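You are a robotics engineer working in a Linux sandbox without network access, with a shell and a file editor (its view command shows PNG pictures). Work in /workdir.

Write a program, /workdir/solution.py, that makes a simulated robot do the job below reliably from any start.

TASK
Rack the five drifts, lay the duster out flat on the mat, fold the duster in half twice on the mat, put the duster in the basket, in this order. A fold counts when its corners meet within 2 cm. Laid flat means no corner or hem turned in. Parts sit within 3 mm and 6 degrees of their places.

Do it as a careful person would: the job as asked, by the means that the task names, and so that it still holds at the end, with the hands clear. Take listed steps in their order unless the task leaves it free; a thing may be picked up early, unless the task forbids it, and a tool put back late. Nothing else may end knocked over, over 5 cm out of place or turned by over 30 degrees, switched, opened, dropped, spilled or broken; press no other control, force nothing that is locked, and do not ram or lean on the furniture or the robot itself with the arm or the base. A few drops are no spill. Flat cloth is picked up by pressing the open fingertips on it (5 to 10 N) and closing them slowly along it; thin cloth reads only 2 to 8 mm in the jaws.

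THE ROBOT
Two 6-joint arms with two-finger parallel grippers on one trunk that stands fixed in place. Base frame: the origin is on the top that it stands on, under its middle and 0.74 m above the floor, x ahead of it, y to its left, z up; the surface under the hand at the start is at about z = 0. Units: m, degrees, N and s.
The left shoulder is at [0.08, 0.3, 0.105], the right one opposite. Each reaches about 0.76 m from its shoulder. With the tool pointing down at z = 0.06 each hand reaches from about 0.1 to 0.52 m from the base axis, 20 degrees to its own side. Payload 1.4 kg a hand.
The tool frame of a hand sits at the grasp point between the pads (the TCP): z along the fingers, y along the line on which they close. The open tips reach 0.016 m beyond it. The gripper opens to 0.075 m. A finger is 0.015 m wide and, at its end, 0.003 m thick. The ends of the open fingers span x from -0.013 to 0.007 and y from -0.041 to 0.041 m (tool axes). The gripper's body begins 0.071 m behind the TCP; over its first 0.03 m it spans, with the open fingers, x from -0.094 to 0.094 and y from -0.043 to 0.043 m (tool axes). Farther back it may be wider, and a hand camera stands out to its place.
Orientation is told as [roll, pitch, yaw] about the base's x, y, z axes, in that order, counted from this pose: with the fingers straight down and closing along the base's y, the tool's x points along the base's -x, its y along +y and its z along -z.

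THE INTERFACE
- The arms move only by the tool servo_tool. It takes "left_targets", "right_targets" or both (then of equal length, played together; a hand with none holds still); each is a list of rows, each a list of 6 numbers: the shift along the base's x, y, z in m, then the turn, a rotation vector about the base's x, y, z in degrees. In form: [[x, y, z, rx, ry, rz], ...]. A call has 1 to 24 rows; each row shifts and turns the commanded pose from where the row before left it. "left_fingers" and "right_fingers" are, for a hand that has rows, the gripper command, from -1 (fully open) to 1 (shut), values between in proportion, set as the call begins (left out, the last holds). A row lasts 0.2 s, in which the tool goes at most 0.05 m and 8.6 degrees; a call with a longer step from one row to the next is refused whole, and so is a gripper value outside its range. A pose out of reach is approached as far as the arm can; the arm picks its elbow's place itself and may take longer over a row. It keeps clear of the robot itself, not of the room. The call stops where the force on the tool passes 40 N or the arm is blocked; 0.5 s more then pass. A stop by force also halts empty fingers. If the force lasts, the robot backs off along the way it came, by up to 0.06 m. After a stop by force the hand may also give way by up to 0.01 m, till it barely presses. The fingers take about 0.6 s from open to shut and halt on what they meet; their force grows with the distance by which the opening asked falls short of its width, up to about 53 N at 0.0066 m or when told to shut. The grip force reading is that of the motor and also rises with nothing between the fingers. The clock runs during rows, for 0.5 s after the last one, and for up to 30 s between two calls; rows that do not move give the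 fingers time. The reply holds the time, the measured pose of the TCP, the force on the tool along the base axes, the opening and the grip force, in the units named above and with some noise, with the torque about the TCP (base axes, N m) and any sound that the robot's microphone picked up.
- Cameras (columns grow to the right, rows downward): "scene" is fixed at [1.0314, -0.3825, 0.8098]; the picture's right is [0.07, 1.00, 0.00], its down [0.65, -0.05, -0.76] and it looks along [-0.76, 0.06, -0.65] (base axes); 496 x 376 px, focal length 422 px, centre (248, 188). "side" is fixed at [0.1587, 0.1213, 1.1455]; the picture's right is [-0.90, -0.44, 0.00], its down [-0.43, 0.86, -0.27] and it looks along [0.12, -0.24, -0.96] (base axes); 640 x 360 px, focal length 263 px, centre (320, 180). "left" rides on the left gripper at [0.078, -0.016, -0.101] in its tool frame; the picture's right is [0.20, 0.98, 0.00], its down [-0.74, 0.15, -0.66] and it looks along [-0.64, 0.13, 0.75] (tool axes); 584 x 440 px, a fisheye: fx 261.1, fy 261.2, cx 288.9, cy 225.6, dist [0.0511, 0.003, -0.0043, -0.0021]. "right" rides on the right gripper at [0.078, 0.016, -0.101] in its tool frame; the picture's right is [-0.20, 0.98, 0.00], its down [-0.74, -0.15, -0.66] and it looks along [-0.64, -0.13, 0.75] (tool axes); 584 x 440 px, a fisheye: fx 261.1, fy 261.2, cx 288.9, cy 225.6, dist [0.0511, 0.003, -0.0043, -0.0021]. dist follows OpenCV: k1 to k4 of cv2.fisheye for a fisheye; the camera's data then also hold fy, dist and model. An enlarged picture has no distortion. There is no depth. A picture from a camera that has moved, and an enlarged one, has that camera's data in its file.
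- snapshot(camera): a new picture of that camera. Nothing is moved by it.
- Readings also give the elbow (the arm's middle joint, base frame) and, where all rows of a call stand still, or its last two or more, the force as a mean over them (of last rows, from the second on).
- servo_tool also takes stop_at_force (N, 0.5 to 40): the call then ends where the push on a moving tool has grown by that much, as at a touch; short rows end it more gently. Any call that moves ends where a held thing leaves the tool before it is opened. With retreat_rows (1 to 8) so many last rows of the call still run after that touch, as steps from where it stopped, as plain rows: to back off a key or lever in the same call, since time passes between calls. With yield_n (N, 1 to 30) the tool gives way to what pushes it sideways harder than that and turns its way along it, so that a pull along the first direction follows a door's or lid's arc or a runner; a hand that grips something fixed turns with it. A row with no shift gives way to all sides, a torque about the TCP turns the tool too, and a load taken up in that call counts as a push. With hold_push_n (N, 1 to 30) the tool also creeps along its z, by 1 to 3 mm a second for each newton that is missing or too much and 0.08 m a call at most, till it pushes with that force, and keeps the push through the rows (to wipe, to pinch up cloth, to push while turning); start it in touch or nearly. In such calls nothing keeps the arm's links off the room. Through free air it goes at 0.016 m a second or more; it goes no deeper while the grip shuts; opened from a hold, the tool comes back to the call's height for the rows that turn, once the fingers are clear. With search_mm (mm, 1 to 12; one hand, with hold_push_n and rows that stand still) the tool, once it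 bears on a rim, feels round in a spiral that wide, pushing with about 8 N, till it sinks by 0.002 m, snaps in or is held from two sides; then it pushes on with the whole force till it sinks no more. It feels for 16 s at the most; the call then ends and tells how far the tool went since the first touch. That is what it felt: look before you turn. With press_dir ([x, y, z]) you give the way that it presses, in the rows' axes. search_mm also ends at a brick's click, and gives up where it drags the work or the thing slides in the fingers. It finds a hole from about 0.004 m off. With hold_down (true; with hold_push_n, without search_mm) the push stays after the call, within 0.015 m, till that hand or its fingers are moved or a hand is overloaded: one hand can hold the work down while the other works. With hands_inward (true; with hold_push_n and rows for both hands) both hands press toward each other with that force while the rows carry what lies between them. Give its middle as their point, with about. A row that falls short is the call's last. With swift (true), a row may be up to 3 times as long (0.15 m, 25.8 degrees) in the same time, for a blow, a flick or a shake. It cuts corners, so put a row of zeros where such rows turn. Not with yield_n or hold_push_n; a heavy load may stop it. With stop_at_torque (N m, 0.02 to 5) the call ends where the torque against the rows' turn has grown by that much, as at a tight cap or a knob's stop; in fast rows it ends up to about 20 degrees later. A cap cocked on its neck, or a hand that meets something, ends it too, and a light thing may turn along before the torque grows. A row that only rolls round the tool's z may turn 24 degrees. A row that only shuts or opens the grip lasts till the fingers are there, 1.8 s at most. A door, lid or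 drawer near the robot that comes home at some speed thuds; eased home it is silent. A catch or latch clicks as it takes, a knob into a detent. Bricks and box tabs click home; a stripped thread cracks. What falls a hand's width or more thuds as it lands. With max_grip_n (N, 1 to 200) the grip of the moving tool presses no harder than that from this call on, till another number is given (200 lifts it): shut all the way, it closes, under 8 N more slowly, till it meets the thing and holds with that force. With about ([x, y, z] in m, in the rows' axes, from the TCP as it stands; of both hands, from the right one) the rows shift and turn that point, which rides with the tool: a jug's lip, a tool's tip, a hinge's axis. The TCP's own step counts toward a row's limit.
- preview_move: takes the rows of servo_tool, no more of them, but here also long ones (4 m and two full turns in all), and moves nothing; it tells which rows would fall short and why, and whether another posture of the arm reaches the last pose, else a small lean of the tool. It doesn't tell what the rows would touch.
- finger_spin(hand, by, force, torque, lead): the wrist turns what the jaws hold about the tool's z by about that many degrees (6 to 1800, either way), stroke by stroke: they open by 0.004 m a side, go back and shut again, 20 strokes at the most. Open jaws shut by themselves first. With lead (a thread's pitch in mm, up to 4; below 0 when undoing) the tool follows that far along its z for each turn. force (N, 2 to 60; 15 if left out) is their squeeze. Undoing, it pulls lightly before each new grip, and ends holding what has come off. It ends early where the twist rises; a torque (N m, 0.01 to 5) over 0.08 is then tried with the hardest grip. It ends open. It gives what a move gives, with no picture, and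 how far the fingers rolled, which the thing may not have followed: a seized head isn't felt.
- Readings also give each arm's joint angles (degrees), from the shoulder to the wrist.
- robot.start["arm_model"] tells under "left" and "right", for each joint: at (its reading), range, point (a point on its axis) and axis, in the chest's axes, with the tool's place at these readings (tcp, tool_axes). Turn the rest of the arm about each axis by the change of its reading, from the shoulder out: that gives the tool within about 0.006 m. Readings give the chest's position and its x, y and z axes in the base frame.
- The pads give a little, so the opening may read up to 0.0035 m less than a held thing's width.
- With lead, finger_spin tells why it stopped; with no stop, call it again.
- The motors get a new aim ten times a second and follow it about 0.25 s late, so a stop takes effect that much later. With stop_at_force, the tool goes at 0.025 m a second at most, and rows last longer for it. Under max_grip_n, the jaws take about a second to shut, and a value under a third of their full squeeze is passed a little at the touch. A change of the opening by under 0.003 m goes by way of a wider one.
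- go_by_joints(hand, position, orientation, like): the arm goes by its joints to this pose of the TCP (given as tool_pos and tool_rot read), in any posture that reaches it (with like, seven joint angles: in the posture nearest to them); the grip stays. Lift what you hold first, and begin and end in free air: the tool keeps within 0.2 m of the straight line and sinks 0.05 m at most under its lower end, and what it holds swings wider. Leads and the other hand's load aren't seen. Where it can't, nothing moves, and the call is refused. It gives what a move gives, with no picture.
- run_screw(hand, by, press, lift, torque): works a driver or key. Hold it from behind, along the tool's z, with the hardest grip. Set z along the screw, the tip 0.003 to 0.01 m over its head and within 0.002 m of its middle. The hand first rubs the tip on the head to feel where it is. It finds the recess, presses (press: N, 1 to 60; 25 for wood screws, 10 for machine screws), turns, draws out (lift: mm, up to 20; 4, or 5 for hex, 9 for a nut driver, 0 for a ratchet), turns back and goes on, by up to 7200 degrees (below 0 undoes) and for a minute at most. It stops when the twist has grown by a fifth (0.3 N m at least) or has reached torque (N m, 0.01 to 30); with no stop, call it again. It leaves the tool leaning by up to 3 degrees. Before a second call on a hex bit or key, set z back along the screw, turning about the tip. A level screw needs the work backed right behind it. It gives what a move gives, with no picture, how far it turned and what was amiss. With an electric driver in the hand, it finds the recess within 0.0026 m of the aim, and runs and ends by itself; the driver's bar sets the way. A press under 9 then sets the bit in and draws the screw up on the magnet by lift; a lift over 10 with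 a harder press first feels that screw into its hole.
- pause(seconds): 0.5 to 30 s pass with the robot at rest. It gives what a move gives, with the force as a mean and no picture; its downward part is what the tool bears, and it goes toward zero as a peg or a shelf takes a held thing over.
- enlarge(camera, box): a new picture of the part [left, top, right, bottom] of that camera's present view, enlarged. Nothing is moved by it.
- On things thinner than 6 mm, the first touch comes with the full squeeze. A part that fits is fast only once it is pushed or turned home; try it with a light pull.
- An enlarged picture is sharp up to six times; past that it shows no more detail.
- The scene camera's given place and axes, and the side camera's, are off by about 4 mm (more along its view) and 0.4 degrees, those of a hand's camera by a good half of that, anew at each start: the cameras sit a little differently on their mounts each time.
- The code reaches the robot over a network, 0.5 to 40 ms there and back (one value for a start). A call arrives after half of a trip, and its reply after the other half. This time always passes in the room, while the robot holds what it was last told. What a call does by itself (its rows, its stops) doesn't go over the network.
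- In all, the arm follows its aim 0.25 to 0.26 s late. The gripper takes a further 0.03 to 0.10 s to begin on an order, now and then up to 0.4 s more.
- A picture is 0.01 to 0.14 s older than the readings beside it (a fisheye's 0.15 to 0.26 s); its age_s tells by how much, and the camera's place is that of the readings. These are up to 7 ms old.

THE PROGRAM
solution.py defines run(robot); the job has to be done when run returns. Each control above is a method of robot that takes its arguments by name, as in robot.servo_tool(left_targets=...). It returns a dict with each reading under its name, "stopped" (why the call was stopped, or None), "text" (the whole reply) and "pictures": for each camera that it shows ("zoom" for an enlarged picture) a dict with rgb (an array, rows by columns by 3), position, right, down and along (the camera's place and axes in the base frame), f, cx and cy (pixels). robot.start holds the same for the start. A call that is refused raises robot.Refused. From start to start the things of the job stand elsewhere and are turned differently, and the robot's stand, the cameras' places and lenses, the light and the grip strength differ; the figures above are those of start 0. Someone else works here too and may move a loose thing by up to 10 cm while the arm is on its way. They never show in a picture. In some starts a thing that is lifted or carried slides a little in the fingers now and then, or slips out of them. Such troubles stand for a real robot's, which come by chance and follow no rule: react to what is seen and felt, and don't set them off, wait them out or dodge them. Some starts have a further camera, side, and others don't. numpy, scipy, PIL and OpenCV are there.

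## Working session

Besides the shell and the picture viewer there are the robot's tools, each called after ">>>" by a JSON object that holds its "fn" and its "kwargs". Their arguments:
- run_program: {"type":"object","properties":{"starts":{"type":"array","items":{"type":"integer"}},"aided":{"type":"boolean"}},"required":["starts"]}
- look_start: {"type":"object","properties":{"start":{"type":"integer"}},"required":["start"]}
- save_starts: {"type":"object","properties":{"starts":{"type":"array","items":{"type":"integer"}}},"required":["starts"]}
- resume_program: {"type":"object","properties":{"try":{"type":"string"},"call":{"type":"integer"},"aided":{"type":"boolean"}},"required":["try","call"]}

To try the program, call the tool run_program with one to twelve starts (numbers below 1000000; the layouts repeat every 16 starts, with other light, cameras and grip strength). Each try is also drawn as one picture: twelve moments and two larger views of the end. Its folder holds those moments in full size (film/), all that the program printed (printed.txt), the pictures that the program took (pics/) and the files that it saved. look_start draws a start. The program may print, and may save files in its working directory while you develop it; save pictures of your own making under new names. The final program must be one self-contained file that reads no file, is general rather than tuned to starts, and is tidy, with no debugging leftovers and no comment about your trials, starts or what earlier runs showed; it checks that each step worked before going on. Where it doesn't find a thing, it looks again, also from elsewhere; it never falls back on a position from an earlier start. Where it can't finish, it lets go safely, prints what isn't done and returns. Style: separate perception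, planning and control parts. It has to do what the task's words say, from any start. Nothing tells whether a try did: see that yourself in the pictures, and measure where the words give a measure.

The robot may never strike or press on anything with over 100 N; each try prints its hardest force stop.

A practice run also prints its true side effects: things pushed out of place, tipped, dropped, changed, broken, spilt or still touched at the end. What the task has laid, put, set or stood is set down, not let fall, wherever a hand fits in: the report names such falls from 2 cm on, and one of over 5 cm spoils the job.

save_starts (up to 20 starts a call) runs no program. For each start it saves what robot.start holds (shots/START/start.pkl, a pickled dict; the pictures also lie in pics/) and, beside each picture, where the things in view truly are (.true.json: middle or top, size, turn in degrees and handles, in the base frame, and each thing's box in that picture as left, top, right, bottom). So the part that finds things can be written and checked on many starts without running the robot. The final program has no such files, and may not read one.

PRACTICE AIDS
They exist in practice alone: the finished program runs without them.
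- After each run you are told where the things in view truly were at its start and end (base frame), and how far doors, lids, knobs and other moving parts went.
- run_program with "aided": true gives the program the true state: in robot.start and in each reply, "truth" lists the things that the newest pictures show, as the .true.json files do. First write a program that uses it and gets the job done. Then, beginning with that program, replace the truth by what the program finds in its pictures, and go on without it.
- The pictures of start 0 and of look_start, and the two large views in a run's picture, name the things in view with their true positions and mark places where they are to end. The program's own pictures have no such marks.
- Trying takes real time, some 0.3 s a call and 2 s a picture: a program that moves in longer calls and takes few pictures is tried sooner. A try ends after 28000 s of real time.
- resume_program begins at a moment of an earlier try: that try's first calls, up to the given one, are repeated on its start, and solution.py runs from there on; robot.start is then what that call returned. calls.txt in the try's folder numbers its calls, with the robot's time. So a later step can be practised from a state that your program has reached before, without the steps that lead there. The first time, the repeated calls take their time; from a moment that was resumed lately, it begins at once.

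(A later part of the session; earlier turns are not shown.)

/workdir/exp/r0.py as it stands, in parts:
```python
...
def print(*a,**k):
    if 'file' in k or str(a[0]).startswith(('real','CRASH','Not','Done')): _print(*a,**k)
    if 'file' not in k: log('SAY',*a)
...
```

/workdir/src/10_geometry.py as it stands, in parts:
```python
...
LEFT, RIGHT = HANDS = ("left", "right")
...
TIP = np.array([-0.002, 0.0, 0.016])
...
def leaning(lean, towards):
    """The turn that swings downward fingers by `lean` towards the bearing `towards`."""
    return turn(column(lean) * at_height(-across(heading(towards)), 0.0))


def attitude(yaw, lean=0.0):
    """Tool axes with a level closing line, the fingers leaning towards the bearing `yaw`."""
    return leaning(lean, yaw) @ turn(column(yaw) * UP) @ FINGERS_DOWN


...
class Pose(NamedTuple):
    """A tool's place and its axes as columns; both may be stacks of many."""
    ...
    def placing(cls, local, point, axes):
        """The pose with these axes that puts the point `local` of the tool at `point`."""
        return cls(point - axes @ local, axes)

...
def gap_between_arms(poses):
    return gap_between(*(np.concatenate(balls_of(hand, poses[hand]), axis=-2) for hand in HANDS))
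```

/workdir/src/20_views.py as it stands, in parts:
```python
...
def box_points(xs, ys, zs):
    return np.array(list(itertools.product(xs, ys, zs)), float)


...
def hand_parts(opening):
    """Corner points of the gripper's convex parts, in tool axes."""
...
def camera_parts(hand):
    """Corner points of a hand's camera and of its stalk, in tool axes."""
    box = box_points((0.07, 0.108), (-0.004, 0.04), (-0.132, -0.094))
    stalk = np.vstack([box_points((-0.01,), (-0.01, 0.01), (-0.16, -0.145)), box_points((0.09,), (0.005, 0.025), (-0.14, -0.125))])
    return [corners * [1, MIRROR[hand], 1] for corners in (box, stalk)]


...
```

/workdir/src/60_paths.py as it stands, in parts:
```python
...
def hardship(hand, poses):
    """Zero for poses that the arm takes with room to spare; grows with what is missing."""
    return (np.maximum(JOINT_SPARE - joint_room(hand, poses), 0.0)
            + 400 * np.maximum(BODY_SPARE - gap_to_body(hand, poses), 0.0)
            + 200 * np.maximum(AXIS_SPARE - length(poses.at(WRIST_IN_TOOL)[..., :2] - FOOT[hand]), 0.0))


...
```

```bash
cd /workdir && cat src/80_racking.py src/82_duster.py; for f in devlib r0 f1 g0 g1; do echo "#### $f"; cat exp/$f.py; done
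```

```text
# ======================================================================================
# The job: racking the drifts
# ======================================================================================


class Mishap(Exception):
    """A step did not work as planned; the job lets go, looks again and goes on."""


class GiveUp(Exception):
    """The job cannot be finished."""


def need(result, trouble):
    if not result:
        raise Mishap(trouble)
    return result


def search_for(rig, kind, middle, reach, bearings):
    """Finds a slab within `reach` of a place, moving the right arm to look from elsewhere; ties the rig to it."""
    rig.tie_to(None)
    chart = Chart.around(middle, reach, np.clip(kind.size.max() / 80, 0.003, 0.005))
    for towards in bearings:
        rig.travel({RIGHT: overlooking(RIGHT, towards)}, opening=JAW_SPAN)
        for camera in [*rig.fixed, RIGHT]:
            view = rig.look(camera) if camera in HANDS else rig.look_closer(camera, at_height(middle, 0.0), reach)
            slab = find_slab(kind, view, chart)
            if slab:
                rig.tie_to(slab)
                return slab
    raise GiveUp(f"the {kind.__name__.lower()} was not found")


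class Racking:
    """Puts each drift in the tube of its width, with the right hand."""

    def __init__(self, rig, rack):
        self.rig, self.rack = rig, rack
        self.drifts = {}
        self.held = None

    def run(self):
        failures = np.zeros(len(DRIFT_WIDTHS))
        for _ in range(24):
            self.survey()
            if self.rack.filled.all():
                return
            grasps = [grasp_for(RIGHT, self.drifts[i], self.balls(i)) for i in np.flatnonzero(~self.rack.filled)]
            _, grasp, drift = min(grasps, key=lambda grasp: grasp[0] + 40 * failures[grasp[2].index])
            try:
                self.pick_up(drift, grasp)
                if SLANTS_TO_RACK[0] - 3 < slant(self.held) < SLANTS_TO_RACK[1] + 3:
                    self.insert()
            except Mishap as mishap:
                print(f"The {DRIFT_NAMES[drift.index]} drift: {mishap}.")
                failures[drift.index] += 1
            self.put_aside()
        raise GiveUp("not all the drifts would go in")

    def seated(self, index):
        return Drift(index, at_height(self.rack.socket(index), self.rack.top + DRIFT_LENGTH / 2), UP)

    def balls(self, index):
        return obstacles([drift for i, drift in self.drifts.items() if i != index], self.rack)

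    def survey(self):
        """Finds all the drifts, looking from more sides for as long as one of them is in doubt."""
        rig, rack, paints, support = self.rig, self.rack, [], {}
        middle = at_height(rack.frame.to_base([0.07, 0.0]), 0.02)
        for aside, reach in ((-20, 0.22), (20, 0.22), (0, 0.3), (45, 0.35), (-40, 0.35)):
            rig.travel({RIGHT: overlooking(RIGHT, arm_bearing(RIGHT, rack.frame.centre) + aside)}, opening=JAW_SPAN)
            paints += map(Paints, [rig.look(RIGHT), *(rig.look_closer(camera, middle, reach) for camera in rig.fixed)])
            for index in [i for i in range(len(DRIFT_WIDTHS)) if support.get(i, 0) < 1.5]:
                rack.filled[index] = is_there(self.seated(index), paints)
                support[index], self.drifts[index] = (np.inf, self.seated(index)) if rack.filled[index] else find_drift(index, paints)
            if min(support.values()) >= 1.5:
                return
        if min(support.values()) < 0.7:
            raise GiveUp(f"the {DRIFT_NAMES[min(support, key=support.get)]} drift was not found")

    def holding(self):
        return self.held is not None and abs(self.rig.opening(RIGHT) - 2 * self.held.radius + 0.001) < 0.004

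    def between_fingers(self, drift, doubt):
        """Where a drift that is near its expected place between the fingers is, in tool axes, or None."""
        view = self.rig.look_closer(RIGHT, drift.centre, 0.05)
        view.clear[:] = 1
        seen = fitted(drift, Paints(view), doubt, 0.006)
        return seen and seen.in_tool(self.rig.pose(RIGHT))

    def pick_up(self, drift, grasp):
        rig, width = self.rig, 2 * drift.radius
        need(rig.travel({RIGHT: within_reach(RIGHT, grasp.moved(0.045 * UP))}, opening=width + 0.035), "the way was blocked")
        doubt = (0.008, 0.003, 0.5) if drift.axis[2] == 1 else (0.005, 0.008, 6.0)
        seen = need(fitted(drift, Paints(rig.look(RIGHT)), doubt, 0.01), "it is not where it was")
        if drift.axis[2] < 0.5:
            _, grasp, seen = grasp_for(RIGHT, at_rest(seen), self.balls(drift.index))
        else:
            grasp = grasp.moved(seen.centre - drift.centre)
        near = {RIGHT: within_reach(RIGHT, grasp.moved(0.028 * UP))}
        rig.line(near, opening=width + WIDE_MARGIN)
        rig.settle(near, within=0.003, tries=2)
        need(rig.line({RIGHT: grasp}, speed=2 * CREEP if drift.axis[2] > 0.9 else CREEP, free=False), "the hand met something")
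        rig.hold([RIGHT], opening=0.0)
        self.held = clamped(seen.in_tool(rig.pose(RIGHT)))
        need(self.holding(), "the fingers missed it")
        self.held = self.between_fingers(self.held.in_base(rig.pose(RIGHT)), (0.002, 0.001, 1.0)) or self.held

    def insert(self):
        """Lowers the held drift into its tube; where it meets the lip, lifts it and aims anew."""
        rig, rack = self.rig, self.rack
        floor = at_height(rack.socket(self.held.index), rack.top)
        seat, depth = standing_pose(RIGHT, self.held, floor, self.balls(self.held.index)), rack.LIP - rack.top
        need(rig.travel({RIGHT: seat.moved((depth + 0.022) * UP)}) and self.holding(), "it did not get to the rack")
        forward = unit(at_height(across(seat.axes[:, 1]), 0.0))
        for allowance in (0.0, 0.0, 0.0025, -0.0025):
            self.held = self.between_fingers(self.held.in_base(rig.pose(RIGHT)), (0.0012, 0.003, 2.0)) or self.held
            seat = plumbed(seat, self.held, floor + allowance * forward)
            rig.move({RIGHT: [seat.moved((depth + 0.011) * UP)]}, CREEP)
            rig.look(RIGHT)
            rig.settle({RIGHT: seat.moved((depth + 0.005) * UP)}, within=0.0015)
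            rig.line({RIGHT: seat}, speed=CREEP, free=False)
            need(self.holding(), "it slipped out of the fingers")
            if self.held.in_base(rig.pose(RIGHT)).foot[2] < rack.LIP - 0.007:
                rack.filled[self.held.index] = True
                self.let_go()
                return
            rig.line({RIGHT: seat.moved((depth + 0.018) * UP)})
        raise Mishap("it would not go into its tube")

    def put_aside(self):
        """Sets down a drift that is still held, and leaves the hand open and clear."""
        if self.holding():
            pose = regrasp_pose(RIGHT, self.held, self.rack, self.balls(self.held.index))
            self.rig.travel({RIGHT: pose.moved(0.03 * UP)})
            self.rig.look(RIGHT)
            self.rig.line({RIGHT: pose.moved(-0.003 * UP)}, speed=CREEP, free=False)
        if self.held:
            self.let_go()

    def let_go(self):
        self.rig.hold([RIGHT], opening=min(max(2 * self.held.radius, self.rig.opening(RIGHT)) + 0.014, JAW_SPAN))
        self.rig.line({RIGHT: self.rig.pose(RIGHT).moved(0.04 * UP)})
        self.held = None


# ======================================================================================
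# The job: the duster
# ======================================================================================

PINCH_PUSH = {"hold_push_n": 8, "press_dir": [0, 0, -1]}
STROKE_PUSH = {"hold_push_n": 2, "press_dir": [0, 0, -1]}
MOST_MOVES = 24


class Dusting:
    """Lays the duster flat on the mat, folds it twice and puts it in the basket."""

    def __init__(self, rig, mat, rack):
        self.rig, self.mat, self.rack = rig, mat, rack
        self.random = np.random.default_rng(0)
        self.views = []

    def survey(self):
        """The duster's outline, with both hands out of the way."""
        rig = self.rig
        for reach in (0.25, 0.38):
            any(rig.travel({hand: lookout(hand, self.mat) for hand in HANDS}, opening=JAW_SPAN) for _ in range(3))
            middle = at_height(self.mat.frame.centre + [0.04, 0.0], 0.0)
            self.views = [rig.look_closer(camera, middle, reach) for camera in rig.fixed] + [rig.look(hand) for hand in HANDS]
            outline = find_duster(self.views, self.mat, self.rack)
            if outline and outline.tips:
                return outline
        raise GiveUp("the duster was not found")

    def holds(self, hand):
        return 0.0004 < self.rig.opening(hand) < 0.02

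    def pinch(self, grips, outline):
        """Presses the open fingertips on the cloth and shuts them along it; a hand that misses tries once more."""
        rig = self.rig
        hover = {hand: within_reach(hand, grip.pose.moved(0.045 * UP)) for hand, grip in grips.items()}
        need(rig.travel(hover), "the way was blocked")
        for hand, grip in grips.items():
            need(outline.still_lies_at(grip.tip.point, rig.look(hand)), "it is not where it was")
        for deeper in (0.0, 0.007):
            poses = {hand: grip.pose.moved(at_height(deeper * grip.tip.inward, 0.0)) for hand, grip in grips.items()}
            self.touch_down(poses, {hand: grips[hand].opening + deeper for hand in poses})
            rig.hold(poses, rows=5, **PINCH_PUSH)
            rig.hold(poses, rows=6, opening=0.0, **PINCH_PUSH)
            self.lift(poses, 0.03)
            grips = {hand: grip for hand, grip in grips.items() if not self.holds(hand)}
            if not grips:
                return
        raise Mishap("the fingers missed it")

    def touch_down(self, poses, opening=None):
        self.rig.line(shifted(poses, 0.015 * UP), opening=opening)
        self.rig.settle(shifted(poses, 0.013 * UP), within=0.004, tries=1)
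        self.rig.line(shifted(poses, -0.004 * UP), speed=CREEP, free=False)

    def lift(self, hands, height):
        goals = {hand: self.rig.pose(hand).moved(height * UP) for hand in hands}
        self.rig.line(goals)
        self.rig.settle(goals, within=0.012, tries=2)

    def release(self, hands):
        """Opens the fingers just above the cloth and draws them back."""
        rig = self.rig
        poses = {hand: rig.pose(hand) for hand in hands}
        rig.hold(poses, rows=2, opening={hand: min(0.055, 0.016 / (abs(pose.axes[2, 1]) + 1e-3)) for hand, pose in poses.items()})
        back = {hand: pose.moved(-0.03 * pose.axes[:, 2]) for hand, pose in poses.items()}
        rig.line(back, shifted(back, 0.03 * UP), speed=2 * CREEP)

    def set_down(self, hands):
        """Lowers whatever these hands still hold onto the mat."""
        rig = self.rig
        for z, speed in ((0.04, SLOW), (RELEASE_HEIGHT, CREEP)):
            rig.line({hand: rig.pose(hand).moved(min(z - rig.pose(hand).at(TIP)[2], 0.0) * UP) for hand in hands}, speed=speed)

    def carry_out(self, move, outline):
        """Makes a move and lets go. Returns whether the hands held on to the end."""
        try:
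            self.pinch(move.grips, outline)
            for stations in move.stretches:
                need(self.rig.line(*stations, speed=0.14), "the move was cut short")
                need(all(map(self.holds, move.grips)), "it slipped out of the fingers")
            self.release(move.grips)
            return True
        except Mishap as mishap:
            print(f"The duster: {mishap}.")
            holding = list(filter(self.holds, move.grips))
            if holding:
                self.set_down(holding)
                self.release(holding)
            return False

    def stroke(self, starts, ends):
        """Presses shut fingertips on the cloth and draws it along the mat, each hand from its start to its end."""
        rig, poses = self.rig, pressing(starts)
        need(rig.travel({hand: within_reach(hand, pose.moved(0.045 * UP)) for hand, pose in poses.items()}, opening=0.01), "the way was blocked")
        for hand in poses:
            rig.look(hand)
        self.touch_down(poses)
        rig.hold(poses, rows=3, **STROKE_PUSH)
        rig.line({hand: pose.moved((rig.pose(hand).at(TIP)[2] - CLOTH_LEVEL) * UP) for hand, pose in pressing(ends).items()},
                 speed=2 * CREEP, free=False, **STROKE_PUSH)
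        self.lift(poses, 0.05)

    def flatten(self):
        """Moves the duster until it lies flat on the mat. Returns its outline."""
        last, last_held = None, np.full(2, np.inf)
        for _ in range(MOST_MOVES):
            outline = self.survey()
            if lies_flat(outline, self.mat):
                return outline
            move = None
            if outline.area > 0.62 or last == "diagonal":
                move = laying_by_edge(outline, self.mat)
            if not move and last != "diagonal":
                move = laying_by_diagonal(outline, self.mat)
            move = move or drawing_out(tip_to_draw(outline, last_held, self.random), self.mat)
            if self.carry_out(move, outline):
                last, last_held = move.kind, self.rig.pose(RIGHT).at(TIP)[:2]
        raise GiveUp("the duster would not lie flat")
#### devlib


# ---------------- development only ----------------
import pickle, time, traceback
np.set_printoptions(suppress=True,linewidth=200,precision=3)
_LOG=open('log.txt','w')
def log(*a): print(f'[{SPY.t:.0f}s #{SPY.n}]',*a,file=_LOG,flush=True)
class Spy:
    def __init__(s,robot):
        global SPY; SPY=s
        s.r=robot; s.Refused=robot.Refused; s.start=dict(robot.start); s.t=0; s.n=0; s.truth={}; s.last={}; s.t0=time.time()
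        s.see(s.start)
        if 'left_tool_pos' not in s.start: s.start.update({k:v for k,v in s.pause(seconds=0.5).items() if k!='pictures'})
        s.start['pictures']=dict(s.start.get('pictures') or {}); s.start['pictures'].pop('zoom',None)
        if 'scene' not in s.start['pictures']:
            for c in ('scene','side'): s.start['pictures'].update(s.snapshot(camera=c)['pictures'])
    def see(s,r):
        s.t=r.get('time_s',s.t); s.last.update({k:v for k,v in r.items() if k!='pictures'})
        for t in r.get('truth') or []: s.truth[t['name']]=t
    def __getattr__(s,name):
        def f(**k):
            r=getattr(s.r,name)(**k); s.n+=1; s.see(r)
            if r.get('stopped'): log('  STOPPED:',r['stopped'])
            for l in r['text'].split('\n'):
                if not l.startswith(('left_','right_','time_s','chest','taken','left joints','right joints','stops so','stopped in')) and 'times;' not in l: log('  txt:',l[:200],*([r.get('left_joint angles'),r.get('right_joint angles')] if 'reach' in l else []))
            return r
        return f
def pack(v):
    d=dict(v.__dict__); d['rgb']=cv2.imencode('.png',v.rgb.astype(np.uint8))[1]; d['clear']=cv2.imencode('.png',v.clear)[1]; return d
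def keep(tag,views,**extra):
    with open('views.pkl','ab') as f: pickle.dump((tag,SPY.n,[pack(v) for v in views],dict(SPY.truth),extra),f)
def cloth_truth(tag=''):
    t=SPY.truth.get('duster')
    if t: log(tag,'TRUE',t['own_corners'],t['lies_open'],t['top_z']); return np.array(t['own_corners'])
def show(rig,h,tag=''):
    log(tag,h,rig.pose(h).at(TIP),'w',rig.opening(h),'F',SPY.last.get(h+'_wrist_force'),'g',SPY.last.get(h+'_grasp_force'))
def run(robot):
    try: main(Spy(robot))
    except Exception as e:
        log(traceback.format_exc()); print('CRASH',repr(e)[:200],[(f.name,f.lineno) for f in traceback.extract_tb(e.__traceback__)][-4:])
    print('real',round(time.time()-SPY.t0),'cpu',round(time.process_time()))
#### r0
def true_drift(i,rack):
    t=SPY.truth.get(DRIFT_NAMES[i]+' bearing drift')
    if t and 'mat' in SPY.truth: return at_height(rack.frame.to_base(np.array(t['centre'][:2])-SPY.truth['mat']['top'][:2]+[0.005,0.335]),t['centre'][2]),t['tilt']
    return np.full(3,np.nan),None
mm=lambda v:(1000*np.asarray(v)).round(1).tolist()
def after(cls,name):
    old=getattr(cls,name)
    def deco(f):
        def g(s,*a,**k):
            r=old(s,*a,**k); f(s,r,*a,**k); return r
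        setattr(cls,name,g)
    return deco
_print=print
def print(*a,**k):
    if 'file' in k or str(a[0]).startswith(('real','CRASH','Not','Done')): _print(*a,**k)
    if 'file' not in k: log('SAY',*a)
@after(Racking,'survey')
def _(s,r): log('SURVEY',s.rack.filled*1,[(i,round(1000*float(np.nan_to_num(length(d.centre-true_drift(i,s.rack)[0])))),round(float(np.degrees(np.arccos(d.axis[2]))))) for i,d in s.drifts.items() if not s.rack.filled[i]])
@after(Racking,'between_fingers')
def _(s,r,d,doubt):
    P=s.rig.pose(RIGHT); t,tl=true_drift(d.index,s.rack); b=(r or d.in_tool(P)).in_base(P)
    log('  FING',d.index,'NONE' if r is None else '','chg',mm(b.foot-d.foot),'err',mm(b.centre-t),'tilt',tl,round(float(np.degrees(np.arccos(min(1,b.axis[2])))),1),'slant',round(slant(b.in_tool(P))),'head',mm(b.in_tool(P).head))
@after(Rig,'line')
def _(s,r,*a,**k):
    R=globals().get('RK')
    if R and R.held and k.get('speed')==CREEP: log('  DOWN',mm(R.held.in_base(s.pose(RIGHT)).foot-at_height(R.rack.socket(R.held.index),0)),SPY.last['right_wrist_force'])
@after(Racking,'__init__')
def _(s,r,*a): globals()['RK']=s
#### f1
@after(Dusting,'survey')
def _(s,r):
    cloth_truth('STATE'); log('  area',round(r.area,2),'tips',[(mm(t.point),round(float(t.cover),2)) for t in r.tips]); keep('state',s.views,mat=s.mat.frame.__dict__,rack=s.rack.frame.__dict__)
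@after(Dusting,'carry_out')
def _(s,r,move,o): log('MOVED',move.kind,r,{h:(mm(g.spot),round(g.yaw),round(float(np.degrees(np.arccos(min(1,-g.pose.axes[2,2]))))),round(float(g.opening),3),round(g.cost)) for h,g in move.grips.items()})
@after(Dusting,'pinch')
def _(s,r,grips,o): log('  pinched',{h:s.rig.opening(h) for h in grips})
#### g0
def setup(robot):
    rig=Rig(robot)
    mat=find_slab(Mat,rig.look_closer('scene',np.array([0.22,-0.25,0]),0.35),Chart.around(np.array([0.22,-0.25]),0.35,0.005)); rig.tie_to(mat)
    rack=Rack(Frame(mat.frame.centre+[-0.005,-0.335],0.0))
    return Dusting(rig,mat,rack)
def racked(robot):
    rig=Rig(robot); rack=search_for(rig,Rack,np.array([0.24,-0.6]),0.24,(-88,-40,-65))
    try:
        if not globals().get('SKIP'): Racking(rig,rack).run()
    except GiveUp as e: print('Not racked',e)
    log('RACKED')
    return Dusting(rig,search_for(rig,Mat,np.array([0.22,-0.25]),0.35,(-47,0,30)),rack)
def corner_tips(o):
    """near-right, far-right, far-left, near-left"""
    return [max(o.tips,key=lambda t:t.point@d) for d in ([-1,-1],[1,-1],[1,1],[-1,1])]
def peek(D,tag='peek'): keep(tag,[D.rig.look_closer('scene',at_height(D.mat.frame.centre+[0.08,0],0.05),0.27)],mat=D.mat.frame.__dict__); cloth_truth(tag)
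@after(Rig,'hold')
def _(s,r,hands,*a,**k):
    if 'hold_push_n' in k and k.get('opening') is None: log('  press',{h:(mm(s.pose(h).at(TIP)),SPY.last[h+'_wrist_force'][2]) for h in hands})
def open_out(D,most=9):
    last,held=None,np.full(2,np.inf)
    for _ in range(most):
        o=D.survey(); move=None
        if last=='edge' and o.area>0.5: return o
        if o.area>0.62 or last=='diagonal': move=laying_by_edge(o,D.mat)
        if not move and last!='diagonal': move=laying_by_diagonal(o,D.mat)
        move=move or drawing_out(tip_to_draw(o,held,D.random),D.mat)
        if D.carry_out(move,o): last,held=move.kind,D.rig.pose(RIGHT).at(TIP)[:2]
def drag_back(D,o):
    c=corner_tips(o); goal=flat_place(D.mat).corners([DUSTER_SIDE-0.05]*2)
    D.stroke({RIGHT:c[0].point+0.035*c[0].inward,LEFT:c[3].point+0.035*c[3].inward},{RIGHT:goal[0],LEFT:goal[3]})
    log('STROKED',{h:mm(D.rig.pose(h).at(TIP)[:2]-goal[i]) for h,i in ((RIGHT,0),(LEFT,3))})
#### g1
def main(robot):
    D=racked(robot); t0=SPY.t
    while SPY.t<t0+330:
        o=open_out(D,7)
        if o is None: break
        drag_back(D,o)
    D.survey()
```

```bash
cd /workdir && for f in h0 h4 h2; do echo "#### $f"; cat exp/$f.py; done; cat dev.py; cat fake.py; cat sub.py
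```

```text
#### h0
def side_tips(a,b): return Tip(a,unit(b-a)),Tip(b,unit(a-b))
def fold1(o,mat,lean=30,x0=0.2):
    c=o.corners(); r,l=side_tips((c[0]+c[1])/2,(c[2]+c[3])/2)
    grips=grips_at({LEFT:l,RIGHT:r},mat,{LEFT:-90,RIGHT:-90})
    x,y=mat.frame.centre[0]+x0,work_line(mat)+0.035
    course=[(x-b,y,z) for b,z in ((0,0.15),(0.02,0.128),(0.08,0.1),(0.14,0.045),(0.17,RELEASE_HEIGHT))]
    m=laying('fold1',grips,length(grips[LEFT].spot-grips[RIGHT].spot),course)
    for st,k in zip(m.stretches[1],(0.3,0.7,1,1)):
        for h,p in st.items(): st[h]=within_reach(h,Pose.placing(TIP,p.at(TIP),leaning(k*lean,0.0)@attitude(-90.0,np.degrees(np.arccos(-grips[h].pose.axes[2,2])))))
    return m
def fold2(o,mat,lean=35,way=1,share=0.5,opening=0.07):
    c=o.corners(); a,b=(c[0]+c[3])/2,(c[1]+c[2])/2; d=unit(b-a)
    g=grip_at(RIGHT,Tip(a+share*(b-a)-0.022*d,d),lookout(LEFT,mat),0.0)._replace(opening=opening)
    x,y=mat.frame.centre[0]+0.09,work_line(mat)-0.08*way
    st=lambda s,z,k:{RIGHT:holding_pose(RIGHT,np.array([x,y+way*s,z]),leaning(k*lean,-90.0*way)@attitude(0.0))}
    return Move('fold2',{RIGHT:g},[[{RIGHT:g.pose.moved(0.11*UP)},st(0,0.16,0)],[st(0.02,0.128,0.3),st(0.08,0.1,0.7),st(0.14,0.045,1),st(0.17,RELEASE_HEIGHT+0.002,1)]])
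def gaps(tag=''):
    c=np.array(SPY.truth['duster']['own_corners']); log('GAPS',tag,{f'{i}{j}':mm(c[j]-c[i]) for i,j in itertools.combinations(range(4),2) if length(c[i]-c[j])<0.1})
PEEK=[]
@after(Rig,'line')
def _(s,r,*a,**k):
    if PEEK and k.get('speed')==0.14: peek(PEEK[0])
    if PEEK: log('   line',k.get('speed'),{h:mm(s.pose(h).at(TIP)-p.at(TIP)) for h,p in a[-1].items()})
def peek2(D,tag='peek'):
    p=D.rig.pose(RIGHT).at(TIP); c=np.array([0.3,p[1],p[2]/2])
    keep(tag,[D.rig.look_closer('scene',c,0.2)],mat=D.mat.frame.__dict__); keep(tag,[D.rig.look_closer('left',c,0.2)],mat=D.mat.frame.__dict__); cloth_truth(tag)
def shut_on(D,poses,opening,push=8):
    rig=D.rig; P=dict(PINCH_PUSH,hold_push_n=push)
    rig.travel({h:within_reach(h,p.moved(0.045*UP)) for h,p in poses.items()})
    for h in poses: rig.look(h)
    D.touch_down(poses,opening); rig.hold(poses,rows=5,**P); rig.hold(poses,rows=6,opening=0.0,**P); D.lift(poses,0.03); log('shut',{h:rig.opening(h) for h in poses})
def tipview(D,h=RIGHT): keep('tip',[D.rig.look_closer(h,D.rig.pose(h).at(TIP),0.06)],mat=D.mat.frame.__dict__)
def sideview(D,r=0.09): keep('sc',[D.rig.look_closer('scene',D.rig.pose(RIGHT).at(TIP),r)],mat=D.mat.frame.__dict__)
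def sweep(D,edge,d,opening=0.05,out=0.008,push=8,tilt=5,share=1.0,rows=6):
    rig=D.rig; P=dict(PINCH_PUSH,hold_push_n=push); yaw=wrap(bearing(d)-90+10,180)-10
    p=Pose.placing(TIP,at_height(edge+(opening/2-out)*d,CLOTH_LEVEL),leaning(tilt,bearing(d))@attitude(yaw))
    rig.travel({RIGHT:p.moved(0.045*UP)}); rig.look(RIGHT)
    D.touch_down({RIGHT:p},opening); rig.hold([RIGHT],rows=5,**P)
    tl=lambda:log('   tilt',round(float(np.degrees(np.arcsin(rig.pose(RIGHT).axes[:2,2]@d))),1),'inset',mm((rig.pose(RIGHT).at(TIP)[:2]-edge)@d),'w',rig.opening(RIGHT))
    tl()
    r=rig.servo({RIGHT:[[*(share*d*opening/2/rows),0,0,0,0]]*rows},0.0,**P); rig.arms[RIGHT].take_readings(r); tl(); tipview(D)
    D.lift([RIGHT],0.035); tl(); sideview(D,0.13); cloth_truth()
    return p
def put_back(D):
    D.set_down([RIGHT]); D.release([RIGHT])
def fold_over(D,a,b,lean=45):
    rig=D.rig; d=unit(b-a); L=length(b-a); yaw=wrap(bearing(d)-90,180)
    st=lambda s,z,k:{RIGHT:holding_pose(RIGHT,at_height(a+s*d,z),leaning(k*lean,bearing(-d))@attitude(yaw))}
    rig.line(st(0.25*L,0.08,0),st(0.5*L,0.115,0.3),speed=0.14); peek(D)
    rig.line(st(0.75*L,0.09,0.8),st(L-0.02,0.035,1),st(L-0.015,0.02,1),speed=0.14); peek(D)
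    D.release([RIGHT]); o=D.survey(); gaps()
#### h4
def corner_grip(h,c,i,yaw_off,lean,depth=0.028):
    w=unit(unit(c[i-1]-c[i])+unit(c[(i+1)%4]-c[i])); t=Tip(c[i],w)
    return Grip(t,Pose.placing(TIP,at_height(c[i]+depth*w,CLOTH_LEVEL+0.0001*lean),attitude(bearing(w)+yaw_off,float(lean))),0.074,0)
def plan_u(c,mat,P=(0.37,-0.19),w=-150.0):
    gr,gl=corner_grip(RIGHT,c,2,180,0),corner_grip(LEFT,c,3,0,31,0.024)
    aside=Pose.placing(TIP,gr.pose.at(TIP)+0.015*UP,leaning(46.0,120.0)@gr.pose.axes)
    A={LEFT:gl.pose.axes,RIGHT:aside.axes}; apart=gl.spot-gr.spot; mid=(gl.spot+gr.spot)/2; sw=wrap(w-90-bearing(apart)); P=np.array(P)
    def st(c,z,k=1.0): return {h:holding_pose(h,at_height(c-MIRROR[h]*length(apart)/2*heading(bearing(apart)+k*sw),z),turn(k*sw*UP)@A[h]) for h in HANDS}
    at=lambda s,z: st(P+s*heading(w),z); top=P-0.03*heading(w)
    up=[st(mid+k*(top-mid),z,s) for k,z,s in ((0.3,0.13,0.1),(0.7,0.27,0.5),(1,0.32,1))]
    return Move('u',{LEFT:gl,RIGHT:gr},[up,[at(-0.01,0.295),at(0.12,0.225),at(0.19,0.14)],[at(0.14,0.125),at(0.06,0.09),at(0.015,0.025)]]),aside
#### h2
def closeup(D,r=0.2):
    p=(D.rig.pose(RIGHT).at(TIP)+D.rig.pose(LEFT).at(TIP))*[.5,.5,0.2]
    for c in D.rig.fixed: keep('sc',[D.rig.look_closer(c,p,r)],mat=D.mat.frame.__dict__)
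    cloth_truth()
def main(robot):
    D=setup(robot); rig=D.rig
    o=D.survey(); m,aside=plan_u(o.corners(),D.mat)
    for h in (RIGHT,LEFT):
        g=m.grips[h]; rig.travel({h:within_reach(h,g.pose.moved(-(0.11 if h==LEFT else 0.045)*g.pose.axes[:,2]))}); rig.look(h)
        D.touch_down({h:g.pose},g.opening); rig.hold([h],rows=5,**PINCH_PUSH); tipview(D,h); rig.hold([h],rows=6,opening=0.0,**PINCH_PUSH); rig.hold([h],opening=0.0)
        D.lift([h],0.015); show(rig,h); tipview(D,h)
        if h==RIGHT: rig.line({h:aside}); rig.settle({h:aside},0.004)
    for s in m.stretches: rig.line(*s,speed=0.14); closeup(D)
    D.release(HANDS); D.survey(); gaps()
"""offline helpers"""
import glob,pickle,sys,json,time
for _f in sorted(glob.glob('/workdir/src/*.py')): exec(compile(open(_f).read(),_f,'exec'))
np.set_printoptions(suppress=True,linewidth=200,precision=4)
def shots(run):
    out=[]
    with open(f'/workdir/runs/{run}/shots.pkl','rb') as f:
        while True:
            try: tag,cam,pic,st=pickle.load(f)
            except EOFError: break
            pic['rgb']=cv2.imdecode(pic['rgb'],1); out.append((tag,cam,pic,st))
    return out
def pose_of(st,h): return Pose(np.array(st[h+'_tool_pos']),Rotation.from_euler('xyz',st[h+'_tool_rot'],degrees=True).as_matrix()@FINGERS_DOWN)
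def view_of(pic,st):
    v=View(pic)
    for h in HANDS: v.hide(arm_parts(h,pose_of(st,h),st[h+"_grip_width"],False))
    return v
def tile(ims,cols,out='/workdir/my/m.png',w=None,labels=None):
    ims=[np.ascontiguousarray(np.clip(i,0,255).astype(np.uint8)) for i in ims]
    ims=[np.dstack([i]*3) if i.ndim==2 else i for i in ims]
    if w: ims=[cv2.resize(i,(w,i.shape[0]*w//i.shape[1]),interpolation=cv2.INTER_AREA) for i in ims]
    if labels:
        for i,l in zip(ims,labels): cv2.putText(i,str(l),(2,11),0,0.4,(0,0,0),2); cv2.putText(i,str(l),(2,11),0,0.4,(255,255,255),1)
    H=max(i.shape[0] for i in ims);W=max(i.shape[1] for i in ims)
    ims=[np.pad(i,((0,H-i.shape[0]),(0,W-i.shape[1]),(0,0))) for i in ims]
    while len(ims)%cols: ims.append(ims[0]*0)
    cv2.imwrite(out,np.vstack([np.hstack(ims[i:i+cols]) for i in range(0,len(ims),cols)])[:,:,::-1])
def true(st,name): return next(t for t in st['truth'] if t['name'].startswith(name))
def kept(run):
    out=[]
    with open(f'/workdir/runs/{run}/views.pkl','rb') as f:
        while True:
            try: tag,n,vs,truth,extra=pickle.load(f)
            except EOFError: break
            out.append((tag,n,vs,truth,extra))
    return out
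def unpack(d):
    v=View.__new__(View); v.__dict__.update(d); v.rgb=cv2.imdecode(d['rgb'],1).astype(np.float32); v.clear=cv2.imdecode(d['clear'],0); return v
def top(v,chart,z=0.004):
    rgb,sh=v.look_up(at_height(chart.places(),z)); return rgb*(0.45+0.55*sh[...,None])
def states(run,which=(0,),w=230,tag_='state',cell=0.0015):
    ims=[];lab=[]
    for tag,n,vs,truth,ex in kept(run):
        if tag!=tag_: continue
        c=ex['mat']['centre']; ch=Chart(c-[0.17,0.27],c+[0.28,0.3],cell)
        for k in which:
            im=np.ascontiguousarray(top(unpack(vs[k]),ch))
            for i,p in enumerate(truth.get('duster',{}).get('own_corners',[])): cv2.putText(im,str(i),tuple((ch.pixel(p)+[-6,6]).astype(int).tolist()),0,0.6,(0,160,255),2)
            ims.append(im); lab.append(f'{run[9:]} #{n} {truth.get("duster",{}).get("lies_open","")}')
    return ims,lab
def pic(path):
    d=json.load(open(path[:-4]+'.json')); d['rgb']=cv2.imread(path)[:,:,::-1]; return View(d)
NAMES=['red','purple','blue','green','orange']
def rack_of(ex): return Rack(Frame(**ex['rack']))
def true_drifts(tr,rack):
    r0=np.array(tr['mat']['top'][:2])+[-0.005,-0.335]
    return [(Drift(i,at_height(rack.frame.to_base(np.array(tr[n+' bearing drift']['centre'][:2])-r0),tr[n+' bearing drift']['centre'][2]),UP),tr[n+' bearing drift']['tilt']) for i,n in enumerate(NAMES)]
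def raws(run,k=0,tag_='state'):
    R=[(unpack(vs[k]).rgb,f'{run[9:]} #{n} {tr.get("duster",{}).get("lies_open","")}') for tag,n,vs,tr,ex in kept(run) if tag==tag_ and len(vs)>k]
    return [r[0] for r in R],[r[1] for r in R]
def state(run,n0):
    for tag,n,vs,tr,ex in kept(run):
        if n==n0 and tag=='state':
            mat=Mat(Frame(**ex['mat'])); views=[unpack(v) for v in vs]
            return find_duster(views,mat,rack_of(ex)),mat,views,tr
def replay(move,mat,verbose=True):
    now={h:lookout(h,mat) for h in HANDS}; now.update({h:g.pose.moved(0.03*UP) for h,g in move.grips.items()})
    for stations in move.stretches:
        paths={h:straight(h,now[h],*(s[h] for s in stations),count=2+6//len(stations)) for h in stations[0]}
        paths=steered(paths,now)
        for i in range(len(paths[RIGHT])):
            now={**now,**{h:p[i] for h,p in paths.items()}}
            if verbose: print(' '.join(f'{h[0]} {now[h].at(TIP).round(2)} {joint_angles(h,now[h]).round().astype(int)} b{gap_to_body(h,now[h]):.3f}' for h in paths),f'gap {gap_between_arms(now):.3f}')
        if verbose: print()
def story(run):
    """top views of the states, labelled with the move that led to each"""
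    import re
    ev=[(int(m[1]),(m[3] or 's')[0]+('!' if m[4]=='False' else '')) for m in re.finditer(r'#(\d+)\] (MOVED (\w+) (\w+)|STROKED)',open(f'/workdir/runs/{run}/log.txt').read())]
    ims,lab=states(run); out=[]
    for l in lab:
        n=int(l.split('#')[1].split()[0]); b=[k for m,k in ev if m<n]; out.append(l+' '+(b[-1].upper() if b else ''))
    return ims,out
def film(run,cols=4,w=420,k=0):
    R=[(unpack(vs[min(k,len(vs)-1)]).rgb,f'{run[9:]} #{n} {tag}') for tag,n,vs,tr,ex in kept(run)]
    tile([r[0] for r in R],cols,w=w,labels=[r[1] for r in R])
"""kinematic stand-in for the robot: catches crashes before a real run"""
import sys,pickle,os,time,numpy as np
os.makedirs('/tmp/fk',exist_ok=True); os.chdir('/tmp/fk')
exec(compile(open('/workdir/solution.py').read(),'/workdir/solution.py','exec'))
class Fake:
    class Refused(Exception): pass
    def __init__(s,n):
        import json
        s.start=pickle.load(open(f'/workdir/shots/{n}/start.pkl','rb')); s.start['truth']=json.load(open(f'/workdir/shots/{n}/pics/000_scene.true.json'))['things']; s.st=dict(s.start); s.st['text']='time_s'; s.calls=0
    def servo_tool(s,**k):
        s.calls+=1
        for h in HANDS:
            if h+'_targets' not in k: continue
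            rows=np.array(k[h+'_targets']); assert len(rows)<=24 and length(rows[:,:3]).max()<=0.05*(3 if k.get("swift") else 1) and length(rows[:,3:]).max()<=8.6,rows
            P=Pose(np.array(s.st[h+'_tool_pos']),Rotation.from_euler('xyz',s.st[h+'_tool_rot'],degrees=True).as_matrix())
            for r in rows: P=P.changed(r)
            s.st[h+'_tool_pos']=P.position.tolist(); s.st[h+'_tool_rot']=Rotation.from_matrix(P.axes).as_euler('xyz',degrees=True).tolist()
            if h+'_fingers' in k: s.st[h+'_grip_width']=max(0.002,(1-k[h+'_fingers'])*0.0375); s.st[h+'_grasp_force']=50
        s.st['time_s']+=0.2*len(rows)+0.5
        return dict(s.st)
    def pause(s,seconds): return dict(s.st)
    def snapshot(s,camera): return dict(text='time_s',stopped=None,pictures={camera:s.start['pictures'][camera]})
    def enlarge(s,camera,box): return dict(text='time_s',stopped=None,pictures={'zoom':s.start['pictures'][camera]})
f=Fake(int(sys.argv[1]) if len(sys.argv)>1 else 0)
if len(sys.argv)>2: exec(sys.argv[2])
run(f); print('calls',f.calls,'time',f.st['time_s'])
def sub(f,a,b):
    s=open(f).read(); assert s.count(a)==1,(f,s.count(a),a); open(f,'w').write(s.replace(a,b))
def cut(f,a,b,new=''):
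    """replace from marker a up to (not including) marker b; b=None -> end of file"""
    s=open(f).read(); i=s.index(a); j=len(s) if b is None else s.index(b,i); open(f,'w').write(s[:i]+new+s[j:])
```

```bash
cd /workdir
python3 - <<'E'
from dev import *
def low(h,P):
    loc=np.vstack(hand_parts(0.0)[2:]+camera_parts(h))
    return (P.position[:,None]+loc@np.swapaxes(P.axes,-1,-2))[...,2].min(axis=1)
lean,tw,yaw=box_points(range(0,70,5),range(-180,180,15),(-120,-105,-90,-75,-60)).T
for name,xs,dx,ry in (('spine near',0.27,1,45),('spine near',0.24,1,45),('spine far',0.40,-1,-45),('spine far',0.40,-1,135)):
  for ye in (-0.085,-0.03):
   for z in (0.02,0.035):
    S=np.array([xs,ye-0.031,z]); C=np.array([xs+dx*0.132,ye-0.02,0.005])
    L=Pose.placing(TIP,S,leaning(lean,tw)@attitude(yaw,0*yaw))
    for rl in (0,-15):
        R=Pose.placing(TIP,C,attitude(float(ry),float(rl if ry>0 else -rl)))
        g=gap_between_arms({LEFT:L,RIGHT:R}); ok=(hardship(LEFT,L)==0)&(low(LEFT,L)>0.012)
        out=[]
        for y0 in (-90,None):
            k=np.argmax(np.where(ok&((yaw==y0) if y0 else True),g,-1)); out.append((round(g[k],3),lean[k],tw[k],yaw[k]))
        print(name,xs,ry,ye,z,rl,'Rh',round(float(hardship(RIGHT,R)),1),np.array(out).tolist())
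E
```

```text
spine near 0.27 45 -0.085 0.02 0 Rh 0.0 [[0.064, 55.0, -15.0, -90.0], [0.079, 55.0, -45.0, -120.0]]
spine near 0.27 45 -0.085 0.02 -15 Rh 9.7 [[0.042, 45.0, -60.0, -90.0], [0.051, 55.0, -45.0, -120.0]]
spine near 0.27 45 -0.085 0.035 0 Rh 0.0 [[0.067, 60.0, -30.0, -90.0], [0.076, 60.0, -45.0, -120.0]]
spine near 0.27 45 -0.085 0.035 -15 Rh 9.7 [[0.04, 50.0, -60.0, -90.0], [0.061, 60.0, -60.0, -120.0]]
spine near 0.27 45 -0.03 0.02 0 Rh 0.0 [[0.064, 55.0, -15.0, -90.0], [0.081, 55.0, -30.0, -120.0]]
spine near 0.27 45 -0.03 0.02 -15 Rh 30.0 [[0.019, 45.0, -60.0, -90.0], [0.049, 55.0, -45.0, -120.0]]
spine near 0.27 45 -0.03 0.035 0 Rh 0.0 [[0.067, 60.0, -15.0, -90.0], [0.076, 60.0, -45.0, -120.0]]
spine near 0.27 45 -0.03 0.035 -15 Rh 30.0 [[0.03, 60.0, -30.0, -90.0], [0.059, 60.0, -60.0, -120.0]]
spine near 0.24 45 -0.085 0.02 0 Rh 0.0 [[0.053, 50.0, -30.0, -90.0], [0.079, 55.0, -45.0, -120.0]]
spine near 0.24 45 -0.085 0.02 -15 Rh 2.6 [[0.05, 45.0, -45.0, -90.0], [0.066, 50.0, -60.0, -120.0]]
spine near 0.24 45 -0.085 0.035 0 Rh 0.0 [[0.054, 50.0, -30.0, -90.0], [0.073, 60.0, -60.0, -120.0]]
spine near 0.24 45 -0.085 0.035 -15 Rh 2.6 [[0.051, 50.0, -60.0, -90.0], [0.077, 60.0, -60.0, -120.0]]
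spine near 0.24 45 -0.03 0.02 0 Rh 0.0 [[0.053, 50.0, -30.0, -90.0], [0.079, 55.0, -45.0, -120.0]]
spine near 0.24 45 -0.03 0.02 -15 Rh 13.6 [[0.047, 45.0, -45.0, -90.0], [0.076, 55.0, -45.0, -120.0]]
spine near 0.24 45 -0.03 0.035 0 Rh 0.0 [[0.062, 55.0, -30.0, -90.0], [0.076, 60.0, -45.0, -120.0]]
spine near 0.24 45 -0.03 0.035 -15 Rh 13.6 [[0.051, 50.0, -60.0, -90.0], [0.084, 60.0, -60.0, -120.0]]
spine far 0.4 -45 -0.085 0.02 0 Rh 0.0 [[0.013, 45.0, -105.0, -90.0], [0.043, 55.0, -105.0, -60.0]]
spine far 0.4 -45 -0.085 0.02 -15 Rh 0.0 [[0.016, 45.0, -105.0, -90.0], [0.045, 55.0, -105.0, -60.0]]
spine far 0.4 -45 -0.085 0.035 0 Rh 0.0 [[0.022, 50.0, -105.0, -90.0], [0.041, 60.0, -105.0, -60.0]]
spine far 0.4 -45 -0.085 0.035 -15 Rh 0.0 [[0.026, 50.0, -105.0, -90.0], [0.05, 60.0, -105.0, -60.0]]
spine far 0.4 -45 -0.03 0.02 0 Rh 0.0 [[0.034, 50.0, -120.0, -90.0], [0.052, 55.0, -120.0, -60.0]]
spine far 0.4 -45 -0.03 0.02 -15 Rh 0.0 [[0.043, 50.0, -120.0, -90.0], [0.06, 55.0, -120.0, -60.0]]
spine far 0.4 -45 -0.03 0.035 0 Rh 0.0 [[0.034, 55.0, -120.0, -90.0], [0.044, 60.0, -120.0, -75.0]]
spine far 0.4 -45 -0.03 0.035 -15 Rh 0.0 [[0.052, 55.0, -120.0, -90.0], [0.062, 60.0, -120.0, -75.0]]
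spine far 0.4 135 -0.085 0.02 0 Rh 0.0 [[0.022, 45.0, -105.0, -90.0], [0.063, 55.0, -105.0, -60.0]]
spine far 0.4 135 -0.085 0.02 -15 Rh 0.0 [[0.026, 45.0, -105.0, -90.0], [0.071, 55.0, -105.0, -60.0]]
spine far 0.4 135 -0.085 0.035 0 Rh 0.0 [[0.034, 50.0, -105.0, -90.0], [0.067, 60.0, -105.0, -60.0]]
spine far 0.4 135 -0.085 0.035 -15 Rh 0.0 [[0.033, 50.0, -105.0, -90.0], [0.074, 60.0, -105.0, -60.0]]
spine far 0.4 135 -0.03 0.02 0 Rh 0.0 [[0.042, 50.0, -120.0, -90.0], [0.076, 55.0, -120.0, -60.0]]
spine far 0.4 135 -0.03 0.02 -15 Rh 0.0 [[0.051, 50.0, -120.0, -90.0], [0.084, 55.0, -120.0, -60.0]]
spine far 0.4 135 -0.03 0.035 0 Rh 0.0 [[0.053, 55.0, -120.0, -90.0], [0.067, 60.0, -105.0, -60.0]]
spine far 0.4 135 -0.03 0.035 -15 Rh 0.0 [[0.059, 55.0, -120.0, -90.0], [0.082, 60.0, -120.0, -75.0]]
```

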